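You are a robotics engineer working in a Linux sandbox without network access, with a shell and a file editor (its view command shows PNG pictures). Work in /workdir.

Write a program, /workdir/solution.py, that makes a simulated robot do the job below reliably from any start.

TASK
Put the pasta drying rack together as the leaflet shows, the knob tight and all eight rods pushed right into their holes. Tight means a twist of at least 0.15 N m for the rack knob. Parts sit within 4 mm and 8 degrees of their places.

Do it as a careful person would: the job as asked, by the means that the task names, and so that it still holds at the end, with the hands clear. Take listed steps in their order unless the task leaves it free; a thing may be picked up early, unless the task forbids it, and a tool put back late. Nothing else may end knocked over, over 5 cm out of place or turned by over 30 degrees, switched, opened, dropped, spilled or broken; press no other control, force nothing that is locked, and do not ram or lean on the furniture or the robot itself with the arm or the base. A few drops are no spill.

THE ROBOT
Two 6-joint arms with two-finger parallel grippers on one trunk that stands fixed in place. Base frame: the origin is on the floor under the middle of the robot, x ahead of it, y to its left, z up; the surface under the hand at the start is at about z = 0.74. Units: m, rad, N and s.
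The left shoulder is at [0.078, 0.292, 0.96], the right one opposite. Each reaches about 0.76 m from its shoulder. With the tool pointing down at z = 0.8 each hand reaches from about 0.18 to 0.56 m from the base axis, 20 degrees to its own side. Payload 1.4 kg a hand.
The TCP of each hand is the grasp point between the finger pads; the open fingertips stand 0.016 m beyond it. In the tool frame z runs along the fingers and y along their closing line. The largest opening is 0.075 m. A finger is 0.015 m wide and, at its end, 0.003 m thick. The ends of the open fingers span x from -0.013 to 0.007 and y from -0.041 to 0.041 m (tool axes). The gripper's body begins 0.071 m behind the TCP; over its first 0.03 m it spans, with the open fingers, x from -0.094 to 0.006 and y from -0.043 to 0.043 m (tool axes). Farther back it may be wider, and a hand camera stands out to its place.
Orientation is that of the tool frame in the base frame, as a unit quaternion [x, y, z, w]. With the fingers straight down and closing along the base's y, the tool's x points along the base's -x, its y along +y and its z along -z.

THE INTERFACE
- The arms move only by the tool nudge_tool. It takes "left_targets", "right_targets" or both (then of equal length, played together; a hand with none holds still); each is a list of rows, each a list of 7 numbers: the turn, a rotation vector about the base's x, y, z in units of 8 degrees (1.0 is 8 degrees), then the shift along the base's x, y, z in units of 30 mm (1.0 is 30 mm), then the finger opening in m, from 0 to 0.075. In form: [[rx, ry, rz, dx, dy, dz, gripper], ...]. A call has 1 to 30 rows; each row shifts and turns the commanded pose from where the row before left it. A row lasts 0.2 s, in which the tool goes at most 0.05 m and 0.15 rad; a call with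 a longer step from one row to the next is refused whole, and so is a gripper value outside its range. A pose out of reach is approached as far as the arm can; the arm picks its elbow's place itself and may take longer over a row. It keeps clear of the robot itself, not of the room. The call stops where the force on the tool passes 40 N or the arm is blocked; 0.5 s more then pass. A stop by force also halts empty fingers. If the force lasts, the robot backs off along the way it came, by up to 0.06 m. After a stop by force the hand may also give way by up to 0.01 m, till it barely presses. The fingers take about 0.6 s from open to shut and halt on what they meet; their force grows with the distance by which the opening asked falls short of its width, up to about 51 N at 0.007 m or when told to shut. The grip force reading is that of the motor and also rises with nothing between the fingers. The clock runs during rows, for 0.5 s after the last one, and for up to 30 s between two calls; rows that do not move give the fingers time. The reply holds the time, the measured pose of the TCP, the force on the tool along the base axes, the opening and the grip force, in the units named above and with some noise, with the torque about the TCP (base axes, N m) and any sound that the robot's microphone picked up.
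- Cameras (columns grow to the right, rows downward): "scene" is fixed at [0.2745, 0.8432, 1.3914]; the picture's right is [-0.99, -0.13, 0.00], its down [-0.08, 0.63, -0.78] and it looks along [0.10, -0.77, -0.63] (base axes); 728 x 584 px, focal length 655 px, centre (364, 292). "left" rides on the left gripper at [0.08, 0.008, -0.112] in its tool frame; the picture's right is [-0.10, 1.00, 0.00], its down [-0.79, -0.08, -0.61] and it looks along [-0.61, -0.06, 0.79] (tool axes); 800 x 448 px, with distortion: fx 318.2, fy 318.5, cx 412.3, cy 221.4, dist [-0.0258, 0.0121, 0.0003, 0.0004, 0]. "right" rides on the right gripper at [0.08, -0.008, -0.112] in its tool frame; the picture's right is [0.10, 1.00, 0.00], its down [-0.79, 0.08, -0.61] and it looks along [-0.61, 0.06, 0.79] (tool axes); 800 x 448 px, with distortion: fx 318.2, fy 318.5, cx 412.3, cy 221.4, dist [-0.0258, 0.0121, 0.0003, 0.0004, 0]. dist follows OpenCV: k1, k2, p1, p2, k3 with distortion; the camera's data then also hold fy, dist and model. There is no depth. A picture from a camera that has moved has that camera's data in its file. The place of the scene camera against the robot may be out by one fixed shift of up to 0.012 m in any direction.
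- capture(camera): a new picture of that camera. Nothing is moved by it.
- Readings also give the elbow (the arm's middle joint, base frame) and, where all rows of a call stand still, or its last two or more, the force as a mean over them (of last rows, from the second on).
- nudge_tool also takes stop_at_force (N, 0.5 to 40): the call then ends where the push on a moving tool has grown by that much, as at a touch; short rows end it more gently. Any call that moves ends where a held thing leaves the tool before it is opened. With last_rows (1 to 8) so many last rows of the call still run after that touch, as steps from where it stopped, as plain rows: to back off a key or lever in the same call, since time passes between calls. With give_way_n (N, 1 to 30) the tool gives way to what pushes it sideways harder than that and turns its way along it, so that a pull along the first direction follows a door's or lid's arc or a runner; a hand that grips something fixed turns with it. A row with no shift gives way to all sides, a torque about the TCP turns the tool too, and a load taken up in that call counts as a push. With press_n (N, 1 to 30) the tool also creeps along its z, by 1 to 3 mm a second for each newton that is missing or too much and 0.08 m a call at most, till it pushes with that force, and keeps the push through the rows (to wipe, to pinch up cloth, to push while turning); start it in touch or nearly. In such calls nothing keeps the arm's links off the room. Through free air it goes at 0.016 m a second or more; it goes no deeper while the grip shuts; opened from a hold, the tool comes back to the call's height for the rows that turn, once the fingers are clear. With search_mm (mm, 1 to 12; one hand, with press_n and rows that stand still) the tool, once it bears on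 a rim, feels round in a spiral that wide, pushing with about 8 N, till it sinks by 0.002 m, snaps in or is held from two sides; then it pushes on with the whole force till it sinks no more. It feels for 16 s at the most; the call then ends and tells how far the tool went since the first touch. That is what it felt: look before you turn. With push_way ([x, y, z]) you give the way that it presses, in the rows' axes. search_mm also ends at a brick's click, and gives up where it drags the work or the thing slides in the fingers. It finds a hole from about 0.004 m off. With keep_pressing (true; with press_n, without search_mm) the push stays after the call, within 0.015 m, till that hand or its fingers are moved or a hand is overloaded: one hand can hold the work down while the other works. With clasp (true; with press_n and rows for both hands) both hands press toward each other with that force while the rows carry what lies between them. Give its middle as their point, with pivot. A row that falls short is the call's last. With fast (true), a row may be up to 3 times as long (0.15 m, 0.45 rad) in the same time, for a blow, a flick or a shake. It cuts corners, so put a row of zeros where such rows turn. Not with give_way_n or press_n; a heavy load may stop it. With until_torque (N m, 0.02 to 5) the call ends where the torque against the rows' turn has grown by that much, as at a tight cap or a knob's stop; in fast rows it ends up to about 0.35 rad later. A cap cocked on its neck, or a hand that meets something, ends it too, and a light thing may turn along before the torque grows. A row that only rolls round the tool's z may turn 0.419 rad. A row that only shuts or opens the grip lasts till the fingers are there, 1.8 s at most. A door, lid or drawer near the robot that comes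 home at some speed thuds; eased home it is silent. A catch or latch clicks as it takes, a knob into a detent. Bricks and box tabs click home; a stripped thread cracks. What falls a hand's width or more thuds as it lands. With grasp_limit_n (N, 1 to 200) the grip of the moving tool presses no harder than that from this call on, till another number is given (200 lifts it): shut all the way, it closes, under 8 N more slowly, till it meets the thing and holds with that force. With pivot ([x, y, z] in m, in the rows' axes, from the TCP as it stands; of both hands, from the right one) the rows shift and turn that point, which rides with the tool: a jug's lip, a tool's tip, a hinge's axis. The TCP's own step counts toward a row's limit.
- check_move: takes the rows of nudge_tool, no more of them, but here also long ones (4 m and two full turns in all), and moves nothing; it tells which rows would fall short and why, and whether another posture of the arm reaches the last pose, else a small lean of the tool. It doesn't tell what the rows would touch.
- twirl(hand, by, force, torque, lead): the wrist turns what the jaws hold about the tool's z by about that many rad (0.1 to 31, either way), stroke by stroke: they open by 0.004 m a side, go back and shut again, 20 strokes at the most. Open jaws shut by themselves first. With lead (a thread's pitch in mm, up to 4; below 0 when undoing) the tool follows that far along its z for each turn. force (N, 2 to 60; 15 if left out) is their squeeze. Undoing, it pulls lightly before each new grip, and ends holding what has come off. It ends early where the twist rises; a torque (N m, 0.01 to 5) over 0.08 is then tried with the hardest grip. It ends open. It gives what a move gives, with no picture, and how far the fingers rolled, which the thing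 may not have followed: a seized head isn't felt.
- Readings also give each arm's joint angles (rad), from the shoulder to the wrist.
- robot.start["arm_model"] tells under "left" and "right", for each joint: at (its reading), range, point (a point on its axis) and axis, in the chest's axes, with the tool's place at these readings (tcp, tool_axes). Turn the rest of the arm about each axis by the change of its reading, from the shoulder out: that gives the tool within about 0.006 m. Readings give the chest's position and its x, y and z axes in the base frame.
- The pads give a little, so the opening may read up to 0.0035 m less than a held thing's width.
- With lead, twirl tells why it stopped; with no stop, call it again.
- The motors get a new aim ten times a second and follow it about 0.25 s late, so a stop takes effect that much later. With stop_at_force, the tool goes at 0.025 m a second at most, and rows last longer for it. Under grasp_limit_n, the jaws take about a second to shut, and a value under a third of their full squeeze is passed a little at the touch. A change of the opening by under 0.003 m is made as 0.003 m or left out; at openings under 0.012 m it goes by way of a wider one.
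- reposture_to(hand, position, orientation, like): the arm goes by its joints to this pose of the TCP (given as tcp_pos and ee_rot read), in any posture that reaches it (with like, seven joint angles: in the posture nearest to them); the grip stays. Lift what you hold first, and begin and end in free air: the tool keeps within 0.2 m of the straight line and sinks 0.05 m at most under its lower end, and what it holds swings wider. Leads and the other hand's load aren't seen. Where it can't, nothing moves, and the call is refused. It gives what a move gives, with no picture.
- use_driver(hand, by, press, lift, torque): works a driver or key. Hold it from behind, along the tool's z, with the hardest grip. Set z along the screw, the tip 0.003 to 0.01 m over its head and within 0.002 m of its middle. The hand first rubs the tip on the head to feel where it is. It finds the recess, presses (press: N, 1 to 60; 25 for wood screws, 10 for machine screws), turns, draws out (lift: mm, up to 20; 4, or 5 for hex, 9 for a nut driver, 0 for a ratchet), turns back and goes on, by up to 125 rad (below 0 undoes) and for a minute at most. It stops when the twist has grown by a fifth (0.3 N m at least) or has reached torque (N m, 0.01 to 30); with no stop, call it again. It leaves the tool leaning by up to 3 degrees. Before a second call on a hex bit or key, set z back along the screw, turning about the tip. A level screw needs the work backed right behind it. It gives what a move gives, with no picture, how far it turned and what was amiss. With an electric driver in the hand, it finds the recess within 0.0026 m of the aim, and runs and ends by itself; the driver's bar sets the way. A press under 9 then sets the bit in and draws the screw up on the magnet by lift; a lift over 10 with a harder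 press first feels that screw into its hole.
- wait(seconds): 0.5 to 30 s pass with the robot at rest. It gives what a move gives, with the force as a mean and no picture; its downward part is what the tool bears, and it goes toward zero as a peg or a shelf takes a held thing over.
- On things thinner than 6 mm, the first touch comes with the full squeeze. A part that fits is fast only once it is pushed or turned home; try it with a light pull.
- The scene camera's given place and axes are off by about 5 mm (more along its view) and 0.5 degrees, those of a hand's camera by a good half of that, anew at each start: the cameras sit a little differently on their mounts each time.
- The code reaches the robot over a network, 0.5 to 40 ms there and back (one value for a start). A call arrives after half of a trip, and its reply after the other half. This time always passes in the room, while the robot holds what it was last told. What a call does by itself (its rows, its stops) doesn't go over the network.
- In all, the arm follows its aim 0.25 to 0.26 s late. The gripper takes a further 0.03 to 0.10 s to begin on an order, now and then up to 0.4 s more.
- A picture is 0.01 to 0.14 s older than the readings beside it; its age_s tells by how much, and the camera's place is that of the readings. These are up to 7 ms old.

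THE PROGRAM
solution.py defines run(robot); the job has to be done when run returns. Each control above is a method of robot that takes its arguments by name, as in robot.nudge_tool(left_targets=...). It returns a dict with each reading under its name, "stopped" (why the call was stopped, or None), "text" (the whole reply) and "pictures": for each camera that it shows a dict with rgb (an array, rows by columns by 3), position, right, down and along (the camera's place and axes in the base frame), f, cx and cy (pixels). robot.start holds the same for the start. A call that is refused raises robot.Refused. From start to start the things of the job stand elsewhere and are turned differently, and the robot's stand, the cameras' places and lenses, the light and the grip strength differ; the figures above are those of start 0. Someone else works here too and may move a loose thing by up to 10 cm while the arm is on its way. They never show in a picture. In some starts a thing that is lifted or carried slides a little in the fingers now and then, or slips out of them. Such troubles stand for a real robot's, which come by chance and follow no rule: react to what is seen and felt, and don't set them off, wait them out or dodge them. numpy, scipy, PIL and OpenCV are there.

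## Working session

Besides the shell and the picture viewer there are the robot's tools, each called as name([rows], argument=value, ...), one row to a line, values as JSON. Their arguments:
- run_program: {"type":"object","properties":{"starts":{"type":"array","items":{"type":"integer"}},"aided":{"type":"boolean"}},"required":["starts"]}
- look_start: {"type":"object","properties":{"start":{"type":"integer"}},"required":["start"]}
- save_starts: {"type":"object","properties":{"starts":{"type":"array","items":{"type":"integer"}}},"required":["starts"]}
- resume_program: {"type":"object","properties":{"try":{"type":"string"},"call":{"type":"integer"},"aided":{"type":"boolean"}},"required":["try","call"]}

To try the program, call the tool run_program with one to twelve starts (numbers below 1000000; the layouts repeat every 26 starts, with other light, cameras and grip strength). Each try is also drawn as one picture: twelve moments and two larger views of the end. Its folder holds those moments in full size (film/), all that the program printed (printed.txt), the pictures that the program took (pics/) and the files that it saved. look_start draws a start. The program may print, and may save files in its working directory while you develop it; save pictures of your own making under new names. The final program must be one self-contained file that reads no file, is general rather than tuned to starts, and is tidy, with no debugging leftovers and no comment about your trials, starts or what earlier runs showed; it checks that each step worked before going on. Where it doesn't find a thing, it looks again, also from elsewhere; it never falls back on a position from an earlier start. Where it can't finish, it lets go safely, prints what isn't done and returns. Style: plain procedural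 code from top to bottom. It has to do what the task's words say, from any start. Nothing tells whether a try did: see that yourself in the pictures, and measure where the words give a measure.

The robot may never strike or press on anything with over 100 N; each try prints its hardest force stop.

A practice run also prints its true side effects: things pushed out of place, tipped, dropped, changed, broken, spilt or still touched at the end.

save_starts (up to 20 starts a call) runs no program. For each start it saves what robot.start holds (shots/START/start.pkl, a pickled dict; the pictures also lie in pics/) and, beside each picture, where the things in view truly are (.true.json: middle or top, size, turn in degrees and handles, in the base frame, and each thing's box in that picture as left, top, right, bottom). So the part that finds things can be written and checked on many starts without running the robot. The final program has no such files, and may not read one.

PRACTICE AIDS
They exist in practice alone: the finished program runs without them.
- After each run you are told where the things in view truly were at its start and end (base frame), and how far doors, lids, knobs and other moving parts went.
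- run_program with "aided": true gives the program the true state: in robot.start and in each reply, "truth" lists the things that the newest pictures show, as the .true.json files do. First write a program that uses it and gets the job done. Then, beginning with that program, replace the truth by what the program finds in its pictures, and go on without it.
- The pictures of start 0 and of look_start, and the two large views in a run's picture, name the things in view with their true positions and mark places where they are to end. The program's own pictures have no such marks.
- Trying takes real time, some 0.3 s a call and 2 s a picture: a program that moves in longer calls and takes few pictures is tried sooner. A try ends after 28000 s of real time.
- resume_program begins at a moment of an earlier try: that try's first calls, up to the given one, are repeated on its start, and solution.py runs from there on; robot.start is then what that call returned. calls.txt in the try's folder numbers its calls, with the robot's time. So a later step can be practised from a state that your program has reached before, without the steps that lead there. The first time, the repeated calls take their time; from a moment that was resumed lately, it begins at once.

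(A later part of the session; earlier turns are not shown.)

```bash
cd /workdir; cat src/handling.py src/dev.py src/xlib.py; ls old/v2 tmp
```

```text
# ---------------------------------------------------------------- taking hold of parts

WIDTH = {LOWER: 0.04, UPPER: 0.04, POST: 0.026, RED: 0.0586, GREEN: 0.0586, SPACER: 0.028, KNOB: 0.031, **dict.fromkeys(RODS, 0.01)}
SEAT = {UPPER: (LOWER, pose(R=rz(np.pi / 2))), POST: (UPPER, pose([0, 0, 0.014 - POST_SHOULDER])),
        RED: (POST, pose([0, 0, POST_COLLAR + 0.012])), SPACER: (POST, pose([0, 0, POST_COLLAR + 0.041])),
        GREEN: (POST, pose([0, 0, POST_COLLAR + 0.07], rz(np.pi / 4))), KNOB: (POST, pose([0, 0, POST_COLLAR + 0.098]))}
STROKE = {UPPER: 0.014, POST: 0.0277, RED: 0.0933, SPACER: 0.0693, GREEN: 0.0353, KNOB: 0.0113}


def symmetries(name):
    count = {LOWER: 2, UPPER: 2, KNOB: 18}.get(name, 4)
    return [pose(R=rz(2 * np.pi * k / count)) for k in range(count)]


def backed(T, distance):
    return shifted(T, -distance * T[:3, 2])


@lru_cache(maxsize=None)
def grasps(name):
    """The tool's poses in a part's frame at which the part can be taken off the table, each with a cost."""
    if name in (LOWER, UPPER):
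        spots, leans, best = [(-0.042, 0), (0.042, 0), (-0.065, 1)], range(-14, 57, 7), 21
    elif name == POST:
        spots, leans, best = [(-0.03, 0.4), (-0.012, 0.1), (0.005, 0), (0.022, 0.1)], range(-30, 41, 5), -10
    else:
        spots, leans, best = [(0, 0), (-0.015 if name in (RED, GREEN) else -0.006, 0.7)], range(-8, 61, 4), 44
    height, R = lying(name)[-1][:2]
    found = []
    for (x, cost), lean in product(spots, np.radians(leans)):
        rise = max(0.016 * np.cos(lean) + 0.006 * abs(np.sin(lean)) + 0.0035 - height, 0.003 * (name == KNOB))
        found.append((pose(R=R.T) @ pose([x, 0, rise], tool_axes(0, lean)), cost + ((np.degrees(lean) - best) / 30) ** 2))
    return found


def approach_opening(name):
    return min(OPEN, WIDTH[name] + 0.02)


def picking_line(T):
    return [T, backed(T, 0.025), backed(T, 0.055), shifted(T, 0.035 * UP)]


def placing_line(T, stroke):
    return [T, backed(T, 0.025), backed(T, 0.05), shifted(T, 0.5 * stroke * UP), shifted(T, (stroke + 0.018) * UP)]


def reach_cost(hand, line):
    """A cost for how near to its limits a line of poses takes the arm, and the joint angles; None if out of reach."""
    Q, least = [], 1.0
    for T in line:
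        q, room = joints_for(hand, T)
        if room < 0.04:
            return None
        Q.append(q)
        least = min(least, room)
    return 0.006 / least ** 2 + 0.3 * (Q[0][4] - np.pi / 2) ** 2, Q


def gap_cost(gap):
    return np.inf if gap < 0.0015 else 300 * max(0.003 - gap, 0)


def holds_at(hand, name, poses, stroke=None, choices=None):
    """The ways to hold a part that lies at one of the poses, or to lower it there by a stroke: (cost, index of the grasp, pose).

    Only the few best are given for each grasp."""
    around, found = None, []
    for index, (G, _) in enumerate(grasps(name)):
        if choices is None or index in choices:
            options = []
            for T in poses:
                if (T @ G)[2, 2] < 0.4:
                    reach = reach_cost(hand, picking_line(T @ G) if stroke is None else placing_line(T @ G, stroke))
                    options += [(*reach, T)] if reach else []
            for cost, Q, T in sorted(options, key=lambda o: o[0])[:3]:
                around = around or surroundings(hand, skip=[name], other=False)
                own = [(T @ pose(box[:3]), box[3:]) for box in SHAPES[name]["boxes"]]
                cost += gap_cost(gaps(hand, Q, approach_opening(name), (around[0] + own,) + around[1:]).min())
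                if np.isfinite(cost):
                    found.append((cost, index, T))
    return found


def plan_transfer(name, goals, stroke, hands=tuple(SIDE)):
    """The best way to take a part from where it lies to one of the goals: hand, grasp, the part's turn onto itself, goal."""
    plans, options = [], grasps(name)
    for hand in hands:
        picks = holds_at(hand, name, [where(name) @ S for S in symmetries(name)])
        places = holds_at(hand, name, goals, stroke, {index for _, index, _ in picks})
        for (cost, index, T), (more, same, goal) in product(picks, places):
            if index == same:
                swing = np.linalg.norm(turn_vector(goal[:3, :3] @ T[:3, :3].T))
                plans.append((cost + more + options[index][1] + 0.1 * swing, hand, options[index][0], inv(where(name)) @ T, goal))
    return min(plans, key=lambda plan: plan[0]) if plans else None


def inside_table(points):
    """How far points lie within the stretch of table on which things were found."""
    return -(points[..., :2] @ WORLD["table"][:, :2].T + WORLD["table"][:, 2]).max(-1)


def foot_boxes(site):
    return [(site @ pose(R=rz(a)), SHAPES[LOWER]["boxes"][0, 3:]) for a in (0, np.pi / 2)]


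def free_places(name, count):
    """Poses in which a part could be put down clear of everything, each with a cost."""
    height, R, _, _, period = lying(name)[-1]
    boxes = surroundings(None, skip=[name], other=False)[0] + (foot_boxes(WORLD["site"]) if "site" in WORLD else [])
    chance, balls = WORLD["chance"], SHAPES[name]["balls"]
    spots = chance.uniform([0.24, -0.52, TABLE + height], [0.68, 0.52, TABLE + height], (8 * count, 3))
    poses = [pose(spot, rz(chance.uniform(0, period)) @ R) for spot in spots[inside_table(spots) > 0.022]]
    gap = (box_distance(np.array([apply(T, balls[:, :3]) for T in poses]), boxes) - balls[:, 3]).min(1)
    far = [np.linalg.norm(T[:3, 3] - where(name)[:3, 3]) for T in poses]
    return sorted([(2 * d + 40 * max(0.04 - g, 0), T) for T, g, d in zip(poses, gap, far) if g > 0.018], key=lambda o: o[0])[:count]


def best_grasps(name, found, count):
    """Of the ways to hold a part, the cost of each of the few best grasps."""
    costs = {}
    for cost, index, _ in sorted(found, key=lambda o: o[0] + grasps(name)[o[1]][1]):
        if len(costs) < count:
            costs.setdefault(index, cost + grasps(name)[index][1])
    return costs


def plan_detour(name, goals, stroke):
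    """A place on the table to which a part can be taken, and from which it can be taken on to one of the goals."""
    firsts = {hand: best_grasps(name, holds_at(hand, name, [where(name) @ S for S in symmetries(name)]), 8) for hand in SIDE}
    lasts = {hand: best_grasps(name, holds_at(hand, name, goals, stroke), 8) for hand in SIDE}
    best = (np.inf, None)
    for cost, T in free_places(name, 600):
        if cost < best[0] - 0.5:
            poses = [T @ S for S in symmetries(name)]
            for grips, lowering in ((lasts, None), (firsts, 0.02)):
                if cost < best[0]:
                    cost += min([more + grips[hand][index] for hand in SIDE if grips[hand]
                                 for more, index, _ in holds_at(hand, name, poses, lowering, grips[hand])], default=np.inf)
            best = min(best, (cost, T), key=lambda b: b[0])
    return best[1]


def relabel(name, S):
    """Turns a part's frame by one of its symmetries."""
    A, P = adjoint(inv(S)), WORLD["P"]
    THINGS[name]["T"] = THINGS[name]["T"] @ S
    P[SLOT[name], :] = A @ P[SLOT[name], :]
    P[:, SLOT[name]] = P[:, SLOT[name]] @ A.T


def stand_back(hand):
    T = pose([0.3, 0.42 * SIDE[hand], 1.0], tool_axes(0.2 * SIDE[hand], 0.25))
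    if np.linalg.norm(tool_pose(hand)[:3, 3] - T[:3, 3]) > 0.03:
        travel(hand, T)


def pick(hand, name, G):
    """Takes a part by the grasp G and lifts it a little."""
    ARMS[hand]["opening"] = OPEN
    travel(hand, backed(where(name) @ G, 0.055))
    if look(hand, [name])[1][name] < 0.62:
        raise Setback("the %s is not where it was" % name)
    T = where(name) @ G
    ARMS[hand]["opening"] = approach_opening(name)
    go_straight(hand, backed(T, 0.02))
    go_straight(hand, T, 0.25)
    settle({hand: (T, np.zeros(3), allowing(0.0015, 0.0015, 0.02))}, 2)
    grip(hand, 0.0)
    if abs(ARMS[hand]["width"] - WIDTH[name] + 0.001) > 0.004:
        raise Setback("the fingers have missed the %s" % name)
    hand_over(name, hand)
    loosen(name, [0.001, 0.002, 0.001, 0.02, 0.02, 0.03], tool_pose(hand))
    go_straight(hand, shifted(tool_pose(hand), 0.035 * UP), 0.4)


def let_go(hand, name, parent=None):
    grip(hand, approach_opening(name))
    hand_over(name, parent)
    go_straight(hand, backed(tool_pose(hand), 0.05))


# ================================================================ development only
import pickle, time, os, sys, json
np.set_printoptions(precision=2, suppress=True, linewidth=200)
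DEV = {"calls": 0, "t": 0.0, "pics": 0, "log": None, "t0": time.time()}
SHORT = {LOWER: "LO", UPPER: "UP", POST: "PO", RED: "RE", SPACER: "SP", GREEN: "GR", KNOB: "KN", **{r: "r%d" % (i + 1) for i, r in enumerate(RODS)}}


def log(*a):
    if DEV["log"] is None:
        DEV["log"] = open("log.txt", "w")
    print("[%d %.0fs|%.0f]" % (DEV["calls"], DEV["t"], time.time() - DEV["t0"]), *a, file=DEV["log"], flush=True)


def show(T):
    return "%s %s" % ((T[:3, 3] * 1e3).round(1), np.degrees(turn_vector(T)).round(1))


class Counted:
    def __init__(self, robot):
        self.robot, self.start, self.Refused = robot, robot.start, robot.Refused

    def __getattr__(self, name):
        def call(**kw):
            reply = getattr(self.robot, name)(**kw)
            DEV["calls"] += 1
            DEV["t"] = reply.get("t", DEV["t"])
            DEV["reply"] = reply
            if "truth" in reply:
                DEV["truth"] = reply["truth"]
            if reply.get("stopped"):
                log("STOPPED", name, reply["stopped"])
            extra = [l for l in reply["text"].split("\n") if not l.startswith(("t:", "left_", "right_", "chest", "left joints", "right joints"))]
            if extra and name != "capture":
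                log("TEXT", name, " | ".join(extra)[:400])
            return reply
        return call


def overlay(pic, names, tag):
    im = cv2.resize(pic["rgb"], None, fx=2, fy=2, interpolation=cv2.INTER_CUBIC)
    for S in view_of(pic, names).values():
        for u, v in S["uv"]:
            cv2.circle(im, (int(round((u * 2 + .5) * 4)), int(round((v * 2 + .5) * 4))), 4, (0, 255, 255), -1, cv2.LINE_AA, 2)
    os.makedirs("ov", exist_ok=True)
    cv2.imwrite("ov/%03d_%s%s.jpg" % (DEV["calls"], pic["camera"], tag), im[..., ::-1], [cv2.IMWRITE_JPEG_QUALITY, 88])


def checkpoint(tag=""):
    os.makedirs("ck", exist_ok=True)
    start = {"pictures": {c: {k: (v if k != "rgb" else np.zeros(v.shape[:2] + (0,))) for k, v in p.items()} for c, p in WORLD["robot"].start["pictures"].items()}}
    pickle.dump((ARMS, THINGS, {k: v for k, v in WORLD.items() if k != "robot"}, start), open("ck/%03d%s.pkl" % (DEV["calls"], tag), "wb"))


def resume(robot, path):
    arms, things, world, start = pickle.load(open(path, "rb"))
    ARMS.update(arms); THINGS.clear(); THINGS.update(things); WORLD.update(world)
    WORLD["robot"] = robot
    for h in SIDE: ARMS[h].setdefault("push", np.zeros(6))
    robot.start = start
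    DEV["calls"] = int(os.path.basename(path).split("_")[0].split(".")[0])


_measure = measure
def measure(pic, names, need=0.62):
    checkpoint("_m")
    before = {n: inv(camera_state(pic)[0]) @ where(n) for n in names}
    t0 = time.time()
    scores = _measure(pic, names, need)
    C = inv(camera_state(pic)[0])
    log("measure", pic["camera"], "%.1fs" % (time.time() - t0), " ".join("%s %.2f/%.1f" % (SHORT[n], s, 1e3 * np.linalg.norm((C @ where(n) - before[n])[:3, 3])) for n, s in scores.items()))
    overlay(pic, known(), "")
    return scores


_settle = settle
def settle(aims, tries=4):
    n = DEV["calls"]
    first = [round(fine_step(h, *a)[0], 1) for h, a in aims.items()]
    miss = _settle(aims, tries)
    log("settle", list(aims), first, "-> %.1f in %d" % (miss, DEV["calls"] - n), *[((apply(a[0], a[1]) - apply(tool_pose(h), a[1])) * 1e3).round(1) for h, a in aims.items()])
    return miss


_route = route
def route(hand, goal, around=None, margin=0.03):
    t0 = time.time()
    Q = _route(hand, goal, around, margin)
    log("route", hand, "to", (forward(hand, goal)[:3, 3] * 1e3).round(), "%.1fs" % (time.time() - t0), len(Q), "gap %.0f" % (1e3 * gaps(hand, Q, ARMS[hand]["width"], around or surroundings(hand), load_balls(hand)).min()))
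    return Q
def seat_pose(name, S, height):
    parent, seat = SEAT[name]
    return where(parent) @ pose([0,0,height]) @ seat @ S

def tool_for(name, T):
    return T @ inv(THINGS[name]['T'])

def rel(name,S):
    D=inv(seat_pose(name,S,0))@where(name)
    return show(D)

def bring(name):
    goals=[seat_pose(name,S,0) for S in symmetries(name)]
    t0=time.time(); plan=plan_transfer(name,goals,STROKE[name]); log('plan',time.time()-t0,plan and (plan[0],plan[1],show(plan[2])))
    if plan is None:
        t0=time.time(); T=plan_detour(name,goals,STROKE[name]); log('detour',time.time()-t0,show(T))
        shift(name,T)
        plan=plan_transfer(name,goals,STROKE[name]); log('plan',time.time()-t0,plan and (plan[0],plan[1],show(plan[2])))
    _,hand,G,S,goal=plan
    relabel(name,S); S=inv(seat_pose(name,np.eye(4),0))@goal
    stand_back(OTHER[hand]); pick(hand,name,G)
    look(hand,[name]); log('in hand',show(THINGS[name]['T']@G))
    travel(hand,tool_for(name,seat_pose(name,S,STROKE[name]+0.018)))
    return hand,S

def align(hand,name,S,height,tip):
    ref=[SEAT[name][0]]+([LOWER] if name==POST else [])
    def loose():
        loosen(name,[.001,.0002,.001,.003,.01,.003],tool_pose(hand))
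    loose(); look(hand,[name]+ref); log('own',rel(name,S))
    point=apply(where(name),tip)
    coming=[joints_for(hand,tool_for(name,seat_pose(name,S,0)))[0]]
    watch(OTHER[hand],[name]+ref[:1],point,coming=coming,avoid=camera_state({'camera':hand})[0][:3,3])
    look(OTHER[hand],[name]+ref); log('other',rel(name,S))
    go_straight(hand,tool_for(name,seat_pose(name,S,height)),0.2); log('low',rel(name,S))
    for k in range(1):
        settle({hand:(tool_for(name,seat_pose(name,S,height)),apply(THINGS[name]['T'],tip),allowing(0.0005,0.0015,0.01))}); log('settled',rel(name,S))
        look(OTHER[hand],[name]+ref); log('other',rel(name,S))
        look(hand,[name]+ref); log('own',rel(name,S))

def lower(hand,name,S,h):
    go_straight(hand,tool_for(name,seat_pose(name,S,h)),0.1,False); log('want %.1f'%(h*1e3),rel(name,S),DEV['reply'][hand+'_wrist_force'])
    return (inv(seat_pose(name,S,h))@where(name))[2,3]

def wobble():
    loosen(LOWER,[.002,.002,0,0,0,.01]); loosen(POST,[.0002,.0002,.0002,.012,.012,.012],pose(apply(where(POST),[0,0,-.12])))

def shift(name,goal):
    plan=plan_transfer(name,[goal@S for S in symmetries(name)],0.02); log('plan',plan and (plan[0],plan[1],show(plan[2])))
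    _,hand,G,S,goal=plan
    relabel(name,S); stand_back(OTHER[hand]); pick(hand,name,G)
    travel(hand,tool_for(name,shifted(goal,0.035*UP)))
    look(hand,[name]); log('in hand',show(THINGS[name]['T']@G))
    go_straight(hand,tool_for(name,shifted(goal,-0.001*UP)),0.25,False); log('put',show(inv(goal)@where(name)))
    let_go(hand,name); loosen(name,[.002,.002,.002,.02,.02,.02]); look(hand,[name]); log('lies',show(inv(goal)@where(name))); checkpoint()

def report():
    for n in known(): log(SHORT[n], show(where(n)))
    for h in SIDE: log(h, 'off', ARMS[h]['errors'][OFFSET]*1e3, 'trim',ARMS[h]['errors'][TRIM]*1e3,'stand', ARMS[h]['errors'][STAND]*1e3, 'mount', ARMS[h]['errors'][MOUNT]*1e3, 'fr', ARMS[h]['friction']*1e3)

def upright():
    T=where(POST); S=min(symmetries(POST),key=lambda S:np.linalg.norm(turn_vector(inv(seat_pose(POST,S,0))@T)))
    put(POST,SEAT[POST][1]@S,[0]*6,UPPER); loosen(POST,[.0002,.0002,.0003,.003,.003,.015],pose(apply(where(POST),[0,0,-.12])))

def sway(a): loosen(POST,[.0002,.0002,0,a,a,.004],pose(apply(where(POST),[0,0,-.12])))

def nearest_symmetry(name):
    return min(symmetries(name),key=lambda S:np.linalg.norm(turn_vector(inv(seat_pose(name,S,0))@where(name))))

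def slide_on(hand,name,S,stops):
    def both():
        look(OTHER[hand],[name,POST]); a=rel(name,S); look(hand,[name,POST]); log('seen',a,rel(name,S))
    for h in stops:
        for attempt in range(4):
            lag=lower(hand,name,S,h)
            if lag<0.0022: break
            at=h+lag
            sway(.008); both(); sway(.008)
            go_straight(hand,tool_for(name,seat_pose(name,S,at+0.005)),0.1,False); both()
        else: return False
    return True

def felt(hand):
    a=ARMS[hand]; q=true_joints(hand)
    tau=STIFFNESS*(joint_lag(hand)-a['droop'])+load_torque(hand,q,np.zeros(6))
    return tau, np.linalg.solve(jacobian(hand,q).T,tau)

def swung(T,axis,angle,drop=0.0):
    return axis@pose([0,0,-drop],rz(angle))@inv(axis)@T

def arc_rows(hand,T0,axis,a0,a1,pace=1.0):
    n=int(abs(a1-a0)/0.08)+1
    return timed(hand,[true_joints(hand)]+reached(hand,[swung(T0,axis,a) for a in np.linspace(a0,a1,n+1)[1:]]),pace)

def hold_foot(hand):
    opts=[]
    for name,S,lean in product((LOWER,UPPER),symmetries(LOWER),(35,45,52)):
        T=where(name)@S@pose([-0.08,0,0.004],tool_axes(0,np.radians(lean)))
        r=reach_cost(hand,picking_line(T)[:3])
        if r: opts.append((r[0],T))
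    T=min(opts,key=lambda o:o[0])[1]
    ARMS[hand]['opening']=OPEN; travel(hand,backed(T,0.055)); look(hand,[LOWER,UPPER,POST]); log('foot',show(where(LOWER)))
    T=min([where(name)@S@pose([-0.08,0,0.004],tool_axes(0,np.radians(lean))) for name,S,lean in product((LOWER,UPPER),symmetries(LOWER),(35,45,52))],key=lambda A:np.linalg.norm(step_between(A,T)))
    ARMS[hand]['opening']=0.06; go_straight(hand,T,0.4); grip(hand,0); log('held',ARMS[hand]['width'])

def rod_grasp(x,lean):
    return pose(R=ry(-np.pi/2))@pose([x,0,0.002],tool_axes(0,np.radians(lean)))

def hole_pose(hub,k,depth):
    return where(hub)@pose(R=rz(k*np.pi/2))@pose([HUB_HALF-depth+ROD_HALF,0,0],rz(np.pi)@ry(np.pi/2))

def rod_off(rod,hub,k):
    H=hole_pose(hub,k,0)@pose([0,0,ROD_HALF]); D=inv(H)@where(rod)
    return np.concatenate([apply(D,[0,0,ROD_HALF])*1e3,np.degrees(D[:2,2])]).round(1)
old/v2:
belief.py
dev.py
dev0.py
e1.py
e2.py
finding.py
handling.py
head.py
kin.py
looking.py
motion.py
shapes.py
shapes_dev.py
vis_dev.py
vision.py
x1.py
x10.py
x11.py
x12.py
x2.py
x3.py
x4.py
x5.py
x6.py
x7.py
x8.py
x9.py
xlib.py

tmp:
a.png
c1.py
c2.py
c3.py
c4.py
c5.py
c6.py
c7.py
cal_fit.pkl
cal_fit2.pkl
col.py
d1.py
d2.py
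d3.py
ed.py
f1.py
f2.py
f3.py
f4.py
g1.py
g2.py
g3.py
g4.py
g5.py
h1.py
k0.py
k1.py
k2.py
lib.py
m.png
m0.png
m1.png
m2.png
o1
o2
p1.py
p2.py
p3.py
p4.py
p5.py
q1.py
r1.py
s1.py
t1.py
topview.py
```

```bash
cd /workdir; cat src/vision.py; cat old/v2/x12.py old/v2/x11.py; cat tmp/ed.py tmp/lib.py tmp/topview.py
```

```text
# ---------------------------------------------------------------- pictures

def project(pic, X):
    """Pixels of points given in the camera's frame."""
    k1, k2, p1, p2, k3 = pic.get("dist", np.zeros(5))
    z = np.maximum(X[..., 2], 0.01)
    x, y = X[..., 0] / z, X[..., 1] / z
    r2 = np.minimum(x * x + y * y, 4.0)
    k = 1 + r2 * (k1 + r2 * (k2 + r2 * k3))
    return np.stack([pic["cx"] + pic["f"] * (x * k + 2 * p1 * x * y + p2 * (r2 + 2 * x * x)),
                     pic["cy"] + pic.get("fy", pic["f"]) * (y * k + p1 * (r2 + 2 * y * y) + 2 * p2 * x * y)], -1)


def stated_pose(pic):
    u, _, v = np.linalg.svd(np.array([pic["right"], pic["down"], pic["along"]]).T)
    return pose(pic["position"], u @ v)


def in_frame(pic, P, uv, border=5):
    h, w = pic["rgb"].shape[:2]
    return (P[..., 2] > 0.03) & (uv[..., 0] > border) & (uv[..., 0] < w - 1 - border) & (uv[..., 1] > border) & (uv[..., 1] < h - 1 - border)


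def lookup(image, uv):
    return cv2.remap(image, uv.astype(np.float32), None, cv2.INTER_LINEAR, borderMode=cv2.BORDER_REPLICATE)


def ramp(x, zero, one):
    return np.clip((x - zero) / (one - zero), 0, 1)


def tints(rgb):
    """Per pixel: red against blue, green against both, and lightness, all as logarithms."""
    L = np.log(cv2.GaussianBlur(rgb.astype(np.float32), (0, 0), 0.8) + 4)
    return np.dstack([L[..., 0] - L[..., 2], L[..., 1] - (L[..., 0] + L[..., 2]) / 2, L.mean(2)])


def colour_maps(tint):
    """How much each pixel looks like each material, from its tint relative to the table's."""
    u, v, light = tint[..., 0], tint[..., 1], tint[..., 2]
    warm = ramp(u, 0.25, 0.45) * ramp(v, -0.22, -0.12) * ramp(v, 0.3, 0.2)
    maps = {"red": ramp(v, -0.15, -0.3) * ramp(u, 0.4, 0.6),
            "green": ramp(v, 0.18, 0.35) * ramp(u, 0.5, 0.3),
            "wood": warm * ramp(v, -0.01, 0.035) * ramp(light, -1.1, -0.6),
            "brown": warm * ramp(v, 0.06, 0.02) * ramp(light, 0.2, -0.2),
            "white": ramp(u, 0.04, 0.12) * ramp(u, 0.48, 0.38) * ramp(np.abs(v), 0.12, 0.06) * ramp(light, -0.5, -0.2),
            "table": ramp(np.abs(u), 0.14, 0.07) * ramp(np.abs(v), 0.1, 0.05) * ramp(np.abs(light), 0.9, 0.6)}
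    return {name: m.astype(np.float32) for name, m in maps.items()}


def outline(shape, eye):
    """The edge samples that face an eye in the shape's frame: point, tangent, way out, and whether on the silhouette."""
    E = shape["edges"]
    sight = eye - E[:, :3]
    sight /= np.linalg.norm(sight, axis=1, keepdims=True)
    facing = np.column_stack([(sight * E[:, 6:9]).sum(1), (sight * E[:, 9:12]).sum(1)])
    keep = facing.max(1) > 0.12
    X, tangent, out, rim = E[keep, :3], E[keep, 3:6], (E[:, 6:9] + E[:, 9:12])[keep], facing[keep].min(1) < 0.06
    r, z, nr, nz = shape["lathe"].T
    c = (r + nz / nr * (z - eye[2])) / (np.hypot(eye[0], eye[1]) + 1e-9)
    ok = np.abs(c) < 0.95
    for s in (-1, 1) if ok.any() else ():
        a = np.arctan2(eye[1], eye[0]) + s * np.arccos(c[ok])
        P = np.column_stack([r[ok] * np.cos(a), r[ok] * np.sin(a), z[ok]])
        normal = np.column_stack([nr[ok] * np.cos(a), nr[ok] * np.sin(a), nz[ok]])
        along = np.cross(normal, eye - P)
        X, out, rim = np.vstack([X, P]), np.vstack([out, normal]), np.concatenate([rim, np.ones(len(P), bool)])
        tangent = np.vstack([tangent, along / np.linalg.norm(along, axis=1, keepdims=True)])
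    return X, tangent, out, rim


def behind_solids(P, solids, grow):
    """Which points are hidden by convex bodies, all in the camera's frame."""
    slope = solids[:, :, :3] @ P.T
    t = (grow - solids[:, :, 3:]) / np.where(np.abs(slope) < 1e-9, 1e-9, slope)
    enter = np.where(slope <= -1e-9, t, 0).max(1)
    leave = np.where(slope > -1e-9, t, 1).min(1)
    return (np.maximum(enter, 0) < np.minimum(leave, 1)).any(0)


def behind_balls(P, balls):
    reach = np.linalg.norm(P, axis=1) + 1e-9
    along = balls[:, :3] @ P.T / reach
    aside = (balls[:, :3] ** 2).sum(1)[:, None] - along ** 2
    return ((aside < balls[:, 3:] ** 2) & (along > 0.01) & (along < reach)).any(0)


def edge_samples(pic, shape, T, solids, balls):
    """The visible edge samples of a shape whose pose in the camera's frame is T."""
    X, tangent, out, rim = outline(shape, inv(T)[:3, 3])
    P = apply(T, X)
    uv = project(pic, P)
    along = project(pic, P + 1e-3 * tangent @ T[:3, :3].T) - uv
    size = np.linalg.norm(along, axis=1) + 1e-9
    keep = in_frame(pic, P, uv) & (size * P[:, 2] > 2e-4 * pic["f"])
    keep[keep] = ~behind_solids(P[keep], shape["solids"] @ inv(T), -2e-4)
    keep[keep] = ~(behind_solids(P[keep], solids, 0.001) | behind_balls(P[keep], balls))
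    normal = np.column_stack([along[:, 1], -along[:, 0]]) / size[:, None]
    outward = ((project(pic, P + 1e-3 * out @ T[:3, :3].T) - uv) * normal).sum(1)
    normal[outward < 0] *= -1
    return {"X": X[keep], "uv": uv[keep], "normal": normal[keep], "rim": rim[keep], "weight": np.minimum(1, 0.7 * size[keep])}


def find_edges(pic, colour, S, reach):
    """Adds to each sample the four likeliest edges along its normal: their offsets and merits."""
    count = len(S["uv"])
    k = np.arange(-reach - 4, reach + 4.1, 0.5)
    along = np.column_stack([-S["normal"][:, 1], S["normal"][:, 0]])
    at = S["uv"][:, None, None] + k[:, None] * S["normal"][:, None, None] + np.arange(-2, 3)[:, None, None] * along[:, None, None]
    at = at.reshape(count * 5, len(k), 2).astype(np.float32)
    profile = cv2.remap(pic["smooth"], at, None, cv2.INTER_CUBIC, borderMode=cv2.BORDER_REPLICATE).reshape(count, 5, -1, 3).mean(1)
    likeness = lookup(pic["maps"][colour], at).reshape(count, 5, -1).mean(1)
    slope = np.pad(np.linalg.norm(profile[:, 2:] - profile[:, :-2], axis=2), ((0, 0), (1, 1)))
    mid, before, after = slope[:, 8:-8], slope[:, 7:-9], slope[:, 9:-7]
    inside, outside = np.maximum(likeness[:, 3:-13], likeness[:, 5:-11]), likeness[:, 14:-2]
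    as_rim = (0.05 + 0.95 * inside) * (1 - 0.5 * outside)
    as_crease = 0.05 + 0.55 * np.minimum(1, 2 * np.minimum(inside, outside) + 0.5 * np.maximum(inside, outside))
    merit = ((mid > before) & (mid >= after)) * mid ** 2 / (mid ** 2 + 25) * np.where(S["rim"][:, None], as_rim, as_crease)
    offset = k[8:-8] + 0.25 * (after - before) / np.maximum(2 * mid - before - after, 1e-6) + 0.15 * S["rim"][:, None]
    best = np.argsort(-merit, 1)[:, :4]
    S["offset"], S["merit"] = np.take_along_axis(offset, best, 1), np.take_along_axis(merit, best, 1)


def edge_rows(pic, S, T):
    """How far each sample lies along its normal under the pose T, and how that changes with a twist of the shape."""
    P = apply(T, S["X"])
    uv = project(pic, P)
    g = np.column_stack([((project(pic, P + 1e-5 * T[:3, i]) - uv) * S["normal"]).sum(1) for i in range(3)]) / 1e-5
    return ((uv - S["uv"]) * S["normal"]).sum(1), np.hstack([g, np.cross(S["X"], g)])


def match_edges(S, now, spread):
    """For each sample, the way to its edge and the trust in that."""
    gap = S["offset"] - now[:, None]
    w = S["merit"] * np.exp(-0.5 * (gap / np.reshape(spread, (-1, 1))) ** 2)
    total = w.sum(1)
    return (w * gap).sum(1) / np.maximum(total, 1e-9), np.minimum(total, 1) * total / (total + 0.05)

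def run(robot):
    robot=Counted(robot)
    resume(robot,'/workdir/runs/030_start0/ck/549.pkl')
    plan=WORLD['plan']
    def goal(hand,d):
        rod,k,s2=plan[hand]
        return tool_for(rod,hole_pose(RED,k,d)@pose(R=rz(np.radians(s2))))
    def offs(): return [rod_off(rod,RED,k) for rod,k,_ in plan.values()]
    def truth():
        tr=[t for t in DEV['truth'] if ('rod' in t['name'] and t['centre'][2]>.8) or 'red' in t['name']]
        log([(t['name'][-3:],t['centre'],t.get('foot_top_z')) for t in tr],[round(1e3*float(.0993-np.linalg.norm(np.subtract(t['centre'],tr[0]['centre']))),1) for t in tr[1:]])
    for F in (2,4,6,9,12,5,2):
        paths,pushes={},{}
        for hand,(rod,k,s2) in plan.items():
            way=hole_pose(RED,k,0)[:3,2]
            d=rod_off(rod,RED,k)[2]*1e-3
            paths[hand]=reached(hand,[goal(hand,d+0.001*np.sign(F))])*3
            pushes[hand]=np.concatenate([F*way,np.zeros(3)])
        r=follow(paths,False,pushes)
        log('F',F,*offs(),r['left_wrist_force'],r['right_wrist_force'])
    picture('scene'); truth()
    for hand,(rod,k,s2) in plan.items():
        ARMS[hand]['opening']=0.03; hand_over(rod,RED)
    play({h:[ARMS[h]['aim']] for h in plan})
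    picture('scene'); truth()
    follow({h:straight_rows(h,shifted(backed(tool_pose(h),0.03),-0.02*hole_pose(RED,plan[h][1],0)[:3,2]),0.4) for h in plan})
    sway(.015)
    for hand,(rod,k,s2) in plan.items(): loosen(rod,[.001,.003,.001,.06,.06,.06],hole_pose(RED,k,0.01)@pose([0,0,ROD_HALF]))
    for hand,(rod,k,s2) in plan.items(): look(hand,[rod,RED,POST]); log(*offs())
    look('scene',[RED,POST,GREEN,LOWER,UPPER]+[p[0] for p in plan.values()]); log(*offs()); truth()
    checkpoint()
    ask('wait',seconds=30); picture('scene'); truth()

def run(robot):
    robot=Counted(robot)
    resume(robot,'/workdir/runs/028_start0/ck/487.pkl'); DEV['calls']=498
    r=ask('wait',seconds=0.5); log([t for t in r['truth'] if 'knob' in t['name']] if 'truth' in r else '')
    hand='right'; lose_aim(hand); ARMS[hand]['opening']=0.046; grip(hand,0.046)
    go_straight(hand,backed(tool_pose(hand),0.03))
    grip('left',0.06); go_straight('left',backed(tool_pose('left'),0.05))
    loosen(LOWER,[.004,.004,0,0,0,.06]); sway(.004); loosen(POST,[0,0,0,0,0,.03]); look('left',[LOWER,UPPER,POST]); look(hand,[KNOB,GREEN,POST,RED,SPACER]); log(show(where(LOWER)),show(where(RED)))
    stand_back('left')
    G=pose([0,0,0.003],tool_axes(0,np.radians(48))); radial=np.arctan2(*(where(POST)[:3,3]-arm_base(hand))[1::-1])
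    by=yaw_of(where(RED)[:3,:3])%(np.pi/2); axis=pose(where(KNOB)[:3,3]); T=axis@pose(R=rz(radial))@G
    go_straight(hand,backed(swung(T,axis,by/2),0.03)); go_straight(hand,swung(T,axis,by/2)); grip(hand,0)
    follow({hand:arc_rows(hand,T,axis,by/2,-by/2-0.02,0.5)},False); grip(hand,0.05); go_straight(hand,backed(tool_pose(hand),0.04))
    THINGS[LOWER]['T']=swung(where(LOWER),axis,-by); loosen(LOWER,[.004,.004,0,0,0,.04]); look(hand,[KNOB,GREEN,POST,RED,SPACER]); log(show(where(LOWER)),show(where(RED)))
    stand_back(hand); checkpoint()
    plan={}
    for hand,rods in (('left',RODS[4:]),('right',RODS[:4])):
        k=max(range(4),key=lambda k:SIDE[hand]*hole_pose(RED,k,0)[1,3]); opts=[]
        for rod,flip,lean,s1,s2 in product(rods,(0,np.pi),(20,30,40,50),(-15,0,15),(-45,-30,-15,0,15,30,45)):
            G=rod_grasp(-0.025,lean); A=where(rod); A=pose(A[:3,3],tool_axes(np.arctan2(A[1,2],A[0,2])+flip,0)@np.diag([-1,1,-1.])@ry(np.pi/2)@rz(np.radians(s1)))
            B=hole_pose(RED,k,0.01)@pose(R=rz(np.radians(s2)))
            a,b=reach_cost(hand,picking_line(A@G)),reach_cost(hand,[B@G,B@pose([0,0,-.04])@G])
            if a and b:
                g=min(gaps(hand,a[1],0.025,surroundings(hand,skip=[rod],other=False)).min(),gaps(hand,b[1],0.01,surroundings(hand,other=False)).min())
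                opts.append((a[0]+b[0]+gap_cost(g)+((lean-45)/30)**2+(s1/30)**2+(s2/90)**2,rod,A,G,s2,lean,s1,g))
        c,rod,A,G,s2,lean,s1,g=min(opts,key=lambda o:o[0]); log(hand,c,rod,lean,s1,s2,g)
        relabel(rod,inv(where(rod))@A); pick(hand,rod,G); look(hand,[rod]); log('in hand',show(THINGS[rod]['T']@G),ARMS[hand]['width'])
        plan[hand]=(rod,k,s2)
        travel(hand,tool_for(rod,hole_pose(RED,k,-0.025)@pose(R=rz(np.radians(s2)))))
        look(hand,[rod,RED,POST,GREEN]); log('off',rod_off(rod,RED,k))
    WORLD['plan']=plan; checkpoint()
    for hand,(rod,k,s2) in plan.items():
        go_straight(hand,tool_for(rod,hole_pose(RED,k,-0.005)@pose(R=rz(np.radians(s2)))),0.2)
        look(hand,[rod,RED,POST,GREEN]); log('off',rod_off(rod,RED,k))
    look('scene',[RED,POST,GREEN]+[p[0] for p in plan.values()]); log('off',*[rod_off(rod,RED,k) for rod,k,_ in plan.values()])
    checkpoint()
import os; os.chdir('/workdir/src')
def sub(f,a,b):
    s=open(f).read(); assert a in s,(f,a); open(f,'w').write(s.replace(a,b,1))
def between(f,a,b,new):
    s=open(f).read(); i=s.index(a); j=s.index(b,i) if b else len(s); open(f,'w').write(s[:i]+new+s[j:])
import pickle,json,time,sys,types
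for f in ('head','kin','shapes','vision','belief','finding','motion','looking','handling'): exec(compile(open(f'/workdir/src/{f}.py').read(),f,'exec'))
np.set_printoptions(precision=3,suppress=True,linewidth=200)
def true_pose(t):
    y=np.radians(t['yaw'])
    if t['name']=='rack post': R=rz(y)@rx(-np.pi/2)
    elif t['name']=='drying rod': R=rz(y)@ry(np.pi/2)
    else: R=rz(y)
    return pose(t['centre'],R)
def draw(pic,Ss,sc=1):
    im=cv2.resize(pic['rgb'],None,fx=sc,fy=sc,interpolation=cv2.INTER_CUBIC)
    for S in Ss:
        for i,(u,v) in enumerate(S['uv']):
            cv2.circle(im,(int(round(((u+.5)*sc-.5)*4)),int(round(((v+.5)*sc-.5)*4))),3,(0,255,255),-1,cv2.LINE_AA,2)
    return im
def save(f,im): cv2.imwrite('/workdir/tmp/'+f,im[...,::-1])
def load_truth(s):
    st=pickle.load(open(f'/workdir/shots/{s}/start.pkl','rb'));begin(types.SimpleNamespace(start=st))
    TR={}
    for c in('scene','left','right'):
        for t in json.load(open(f'/workdir/shots/{s}/pics/000_{c}.true.json'))['things']: TR[(t['name'],tuple(t['centre']))]=t
    for t in TR.values():
        if t['name'] in SHAPES: enter(t['name'],true_pose(t))
    for side in (1,-1):
        rods=[t for t in TR.values() if t['name']=='drying rod' and t['centre'][1]*side>0]
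        assert len(rods)==4
        rest=pose([*np.mean([t['centre'] for t in rods],0)[:2],TABLE],rz(np.radians(rods[0]['yaw'])))
        for rod,o in zip(RODS[4*len(WORLD['rests']):],ROD_ROW): enter(rod,rest@pose([0,o,ROD_ON_REST],ry(np.pi/2)))
        WORLD['rests'].append(rest)
    return st,TR
def load_ck(path):
    arms,things,world,start=pickle.load(open(path,'rb'))
    ARMS.update(arms);THINGS.clear();THINGS.update(things);WORLD.update(world);WORLD['robot']=types.SimpleNamespace(start=start)
def load_pic(f):
    p=json.load(open(f+'.json')); p['rgb']=cv2.imread(f+'.png')[...,::-1].copy()
    return develop(p,f.split('_')[-1])
def free_fit(p,camera,C0=None,doubt=(.006,.02)):
    """true camera pose for a picture with things fixed"""
    saved=snapshot(); P=WORLD['P']; 
    if C0 is not None:
        M=inv(ARMS[camera]['mount'])@inv(tool_pose(camera))@C0
        e=ARMS[camera]['errors'].copy(); e[MOUNT]=np.concatenate([M[:3,3],turn_vector(M)]); ARMS[camera]['errors']=e
    pic=develop(p,camera); i=np.arange(SIZE)[SLOT[camera]][MOUNT]
    for k in range(2):
        WORLD['P']=np.zeros((SIZE,SIZE)); WORLD['P'][i,i]=np.array([doubt[0]]*3+[doubt[1]]*3)**2
        sc,_=fit_picture(pic,[n for n in THINGS if n in SHAPES and n not in RODS])
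    C=camera_state(pic)[0]; restore(saved); WORLD['P']=P
    return C,sc
exec(open('/workdir/tmp/lib.py').read())
def px(p): return (int(400-p[1]*600),int(520-(p[0]-0.1)*600))
COL={'red':(220,30,30),'green':(30,170,30),'white':(150,150,255),'brown':(110,60,20),'wood':(220,170,90)}
def poly(im,T,half,c,th=-1):
    P=apply(T,np.array(list(product((-1,1),repeat=3)))*half)[:,:2]; P=P[ConvexHull(P).vertices]
    cv2.polylines(im,[np.array([px(p) for p in P])],True,c,1) if th>0 else cv2.fillPoly(im,[np.array([px(p) for p in P])],c)
def top(title):
    im=np.full((520,800,3),255,np.uint8)
    for h in SIDE:
        for r in (.42,.48,.675): cv2.circle(im,px(arm_base(h)),int(r*600),(200,200,200),1)
    for T,half in fixture_boxes(): poly(im,T,half,(120,120,120),1)
    for n in known():
        for T,half in part_boxes(n): poly(im,T,half,COL[SHAPES[n]['colour']])
        if n in (LOWER,UPPER,POST): cv2.putText(im,n[:5] if n!=POST else 'P',px(apply(where(n),[0,0,.12*(n==POST)])),0,.5,(0,0,0),1)
    if 'site' in WORLD:
        for T,half in foot_boxes(WORLD['site']): poly(im,T,half,(0,0,255),1)
        cv2.circle(im,px(WORLD['site'][:3,3]),int(.122*600),(0,0,255),1)
    cv2.putText(im,title,(5,25),0,.9,(0,0,0),2)
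    return im
def load_layout(s):
    st,TR=load_truth(s)
    pic=develop(st['pictures']['scene'],'scene'); WORLD['leaflet']=find_leaflet(pic)[1]
    corners=[apply(T,np.array(list(product((-1,1),repeat=3)))*half)[:,:2] for T,half in [box for name in known() for box in part_boxes(name)]+fixture_boxes()]
    WORLD['table']=ConvexHull(np.vstack(corners)).equations
def sheet(ims,cols,f,sc=0.6):
    ims=ims+[ims[0]*0+255]*(-len(ims)%cols)
    save(f,cv2.resize(np.vstack([np.hstack(ims[i:i+cols]) for i in range(0,len(ims),cols)]),None,fx=sc,fy=sc,interpolation=cv2.INTER_AREA))
```

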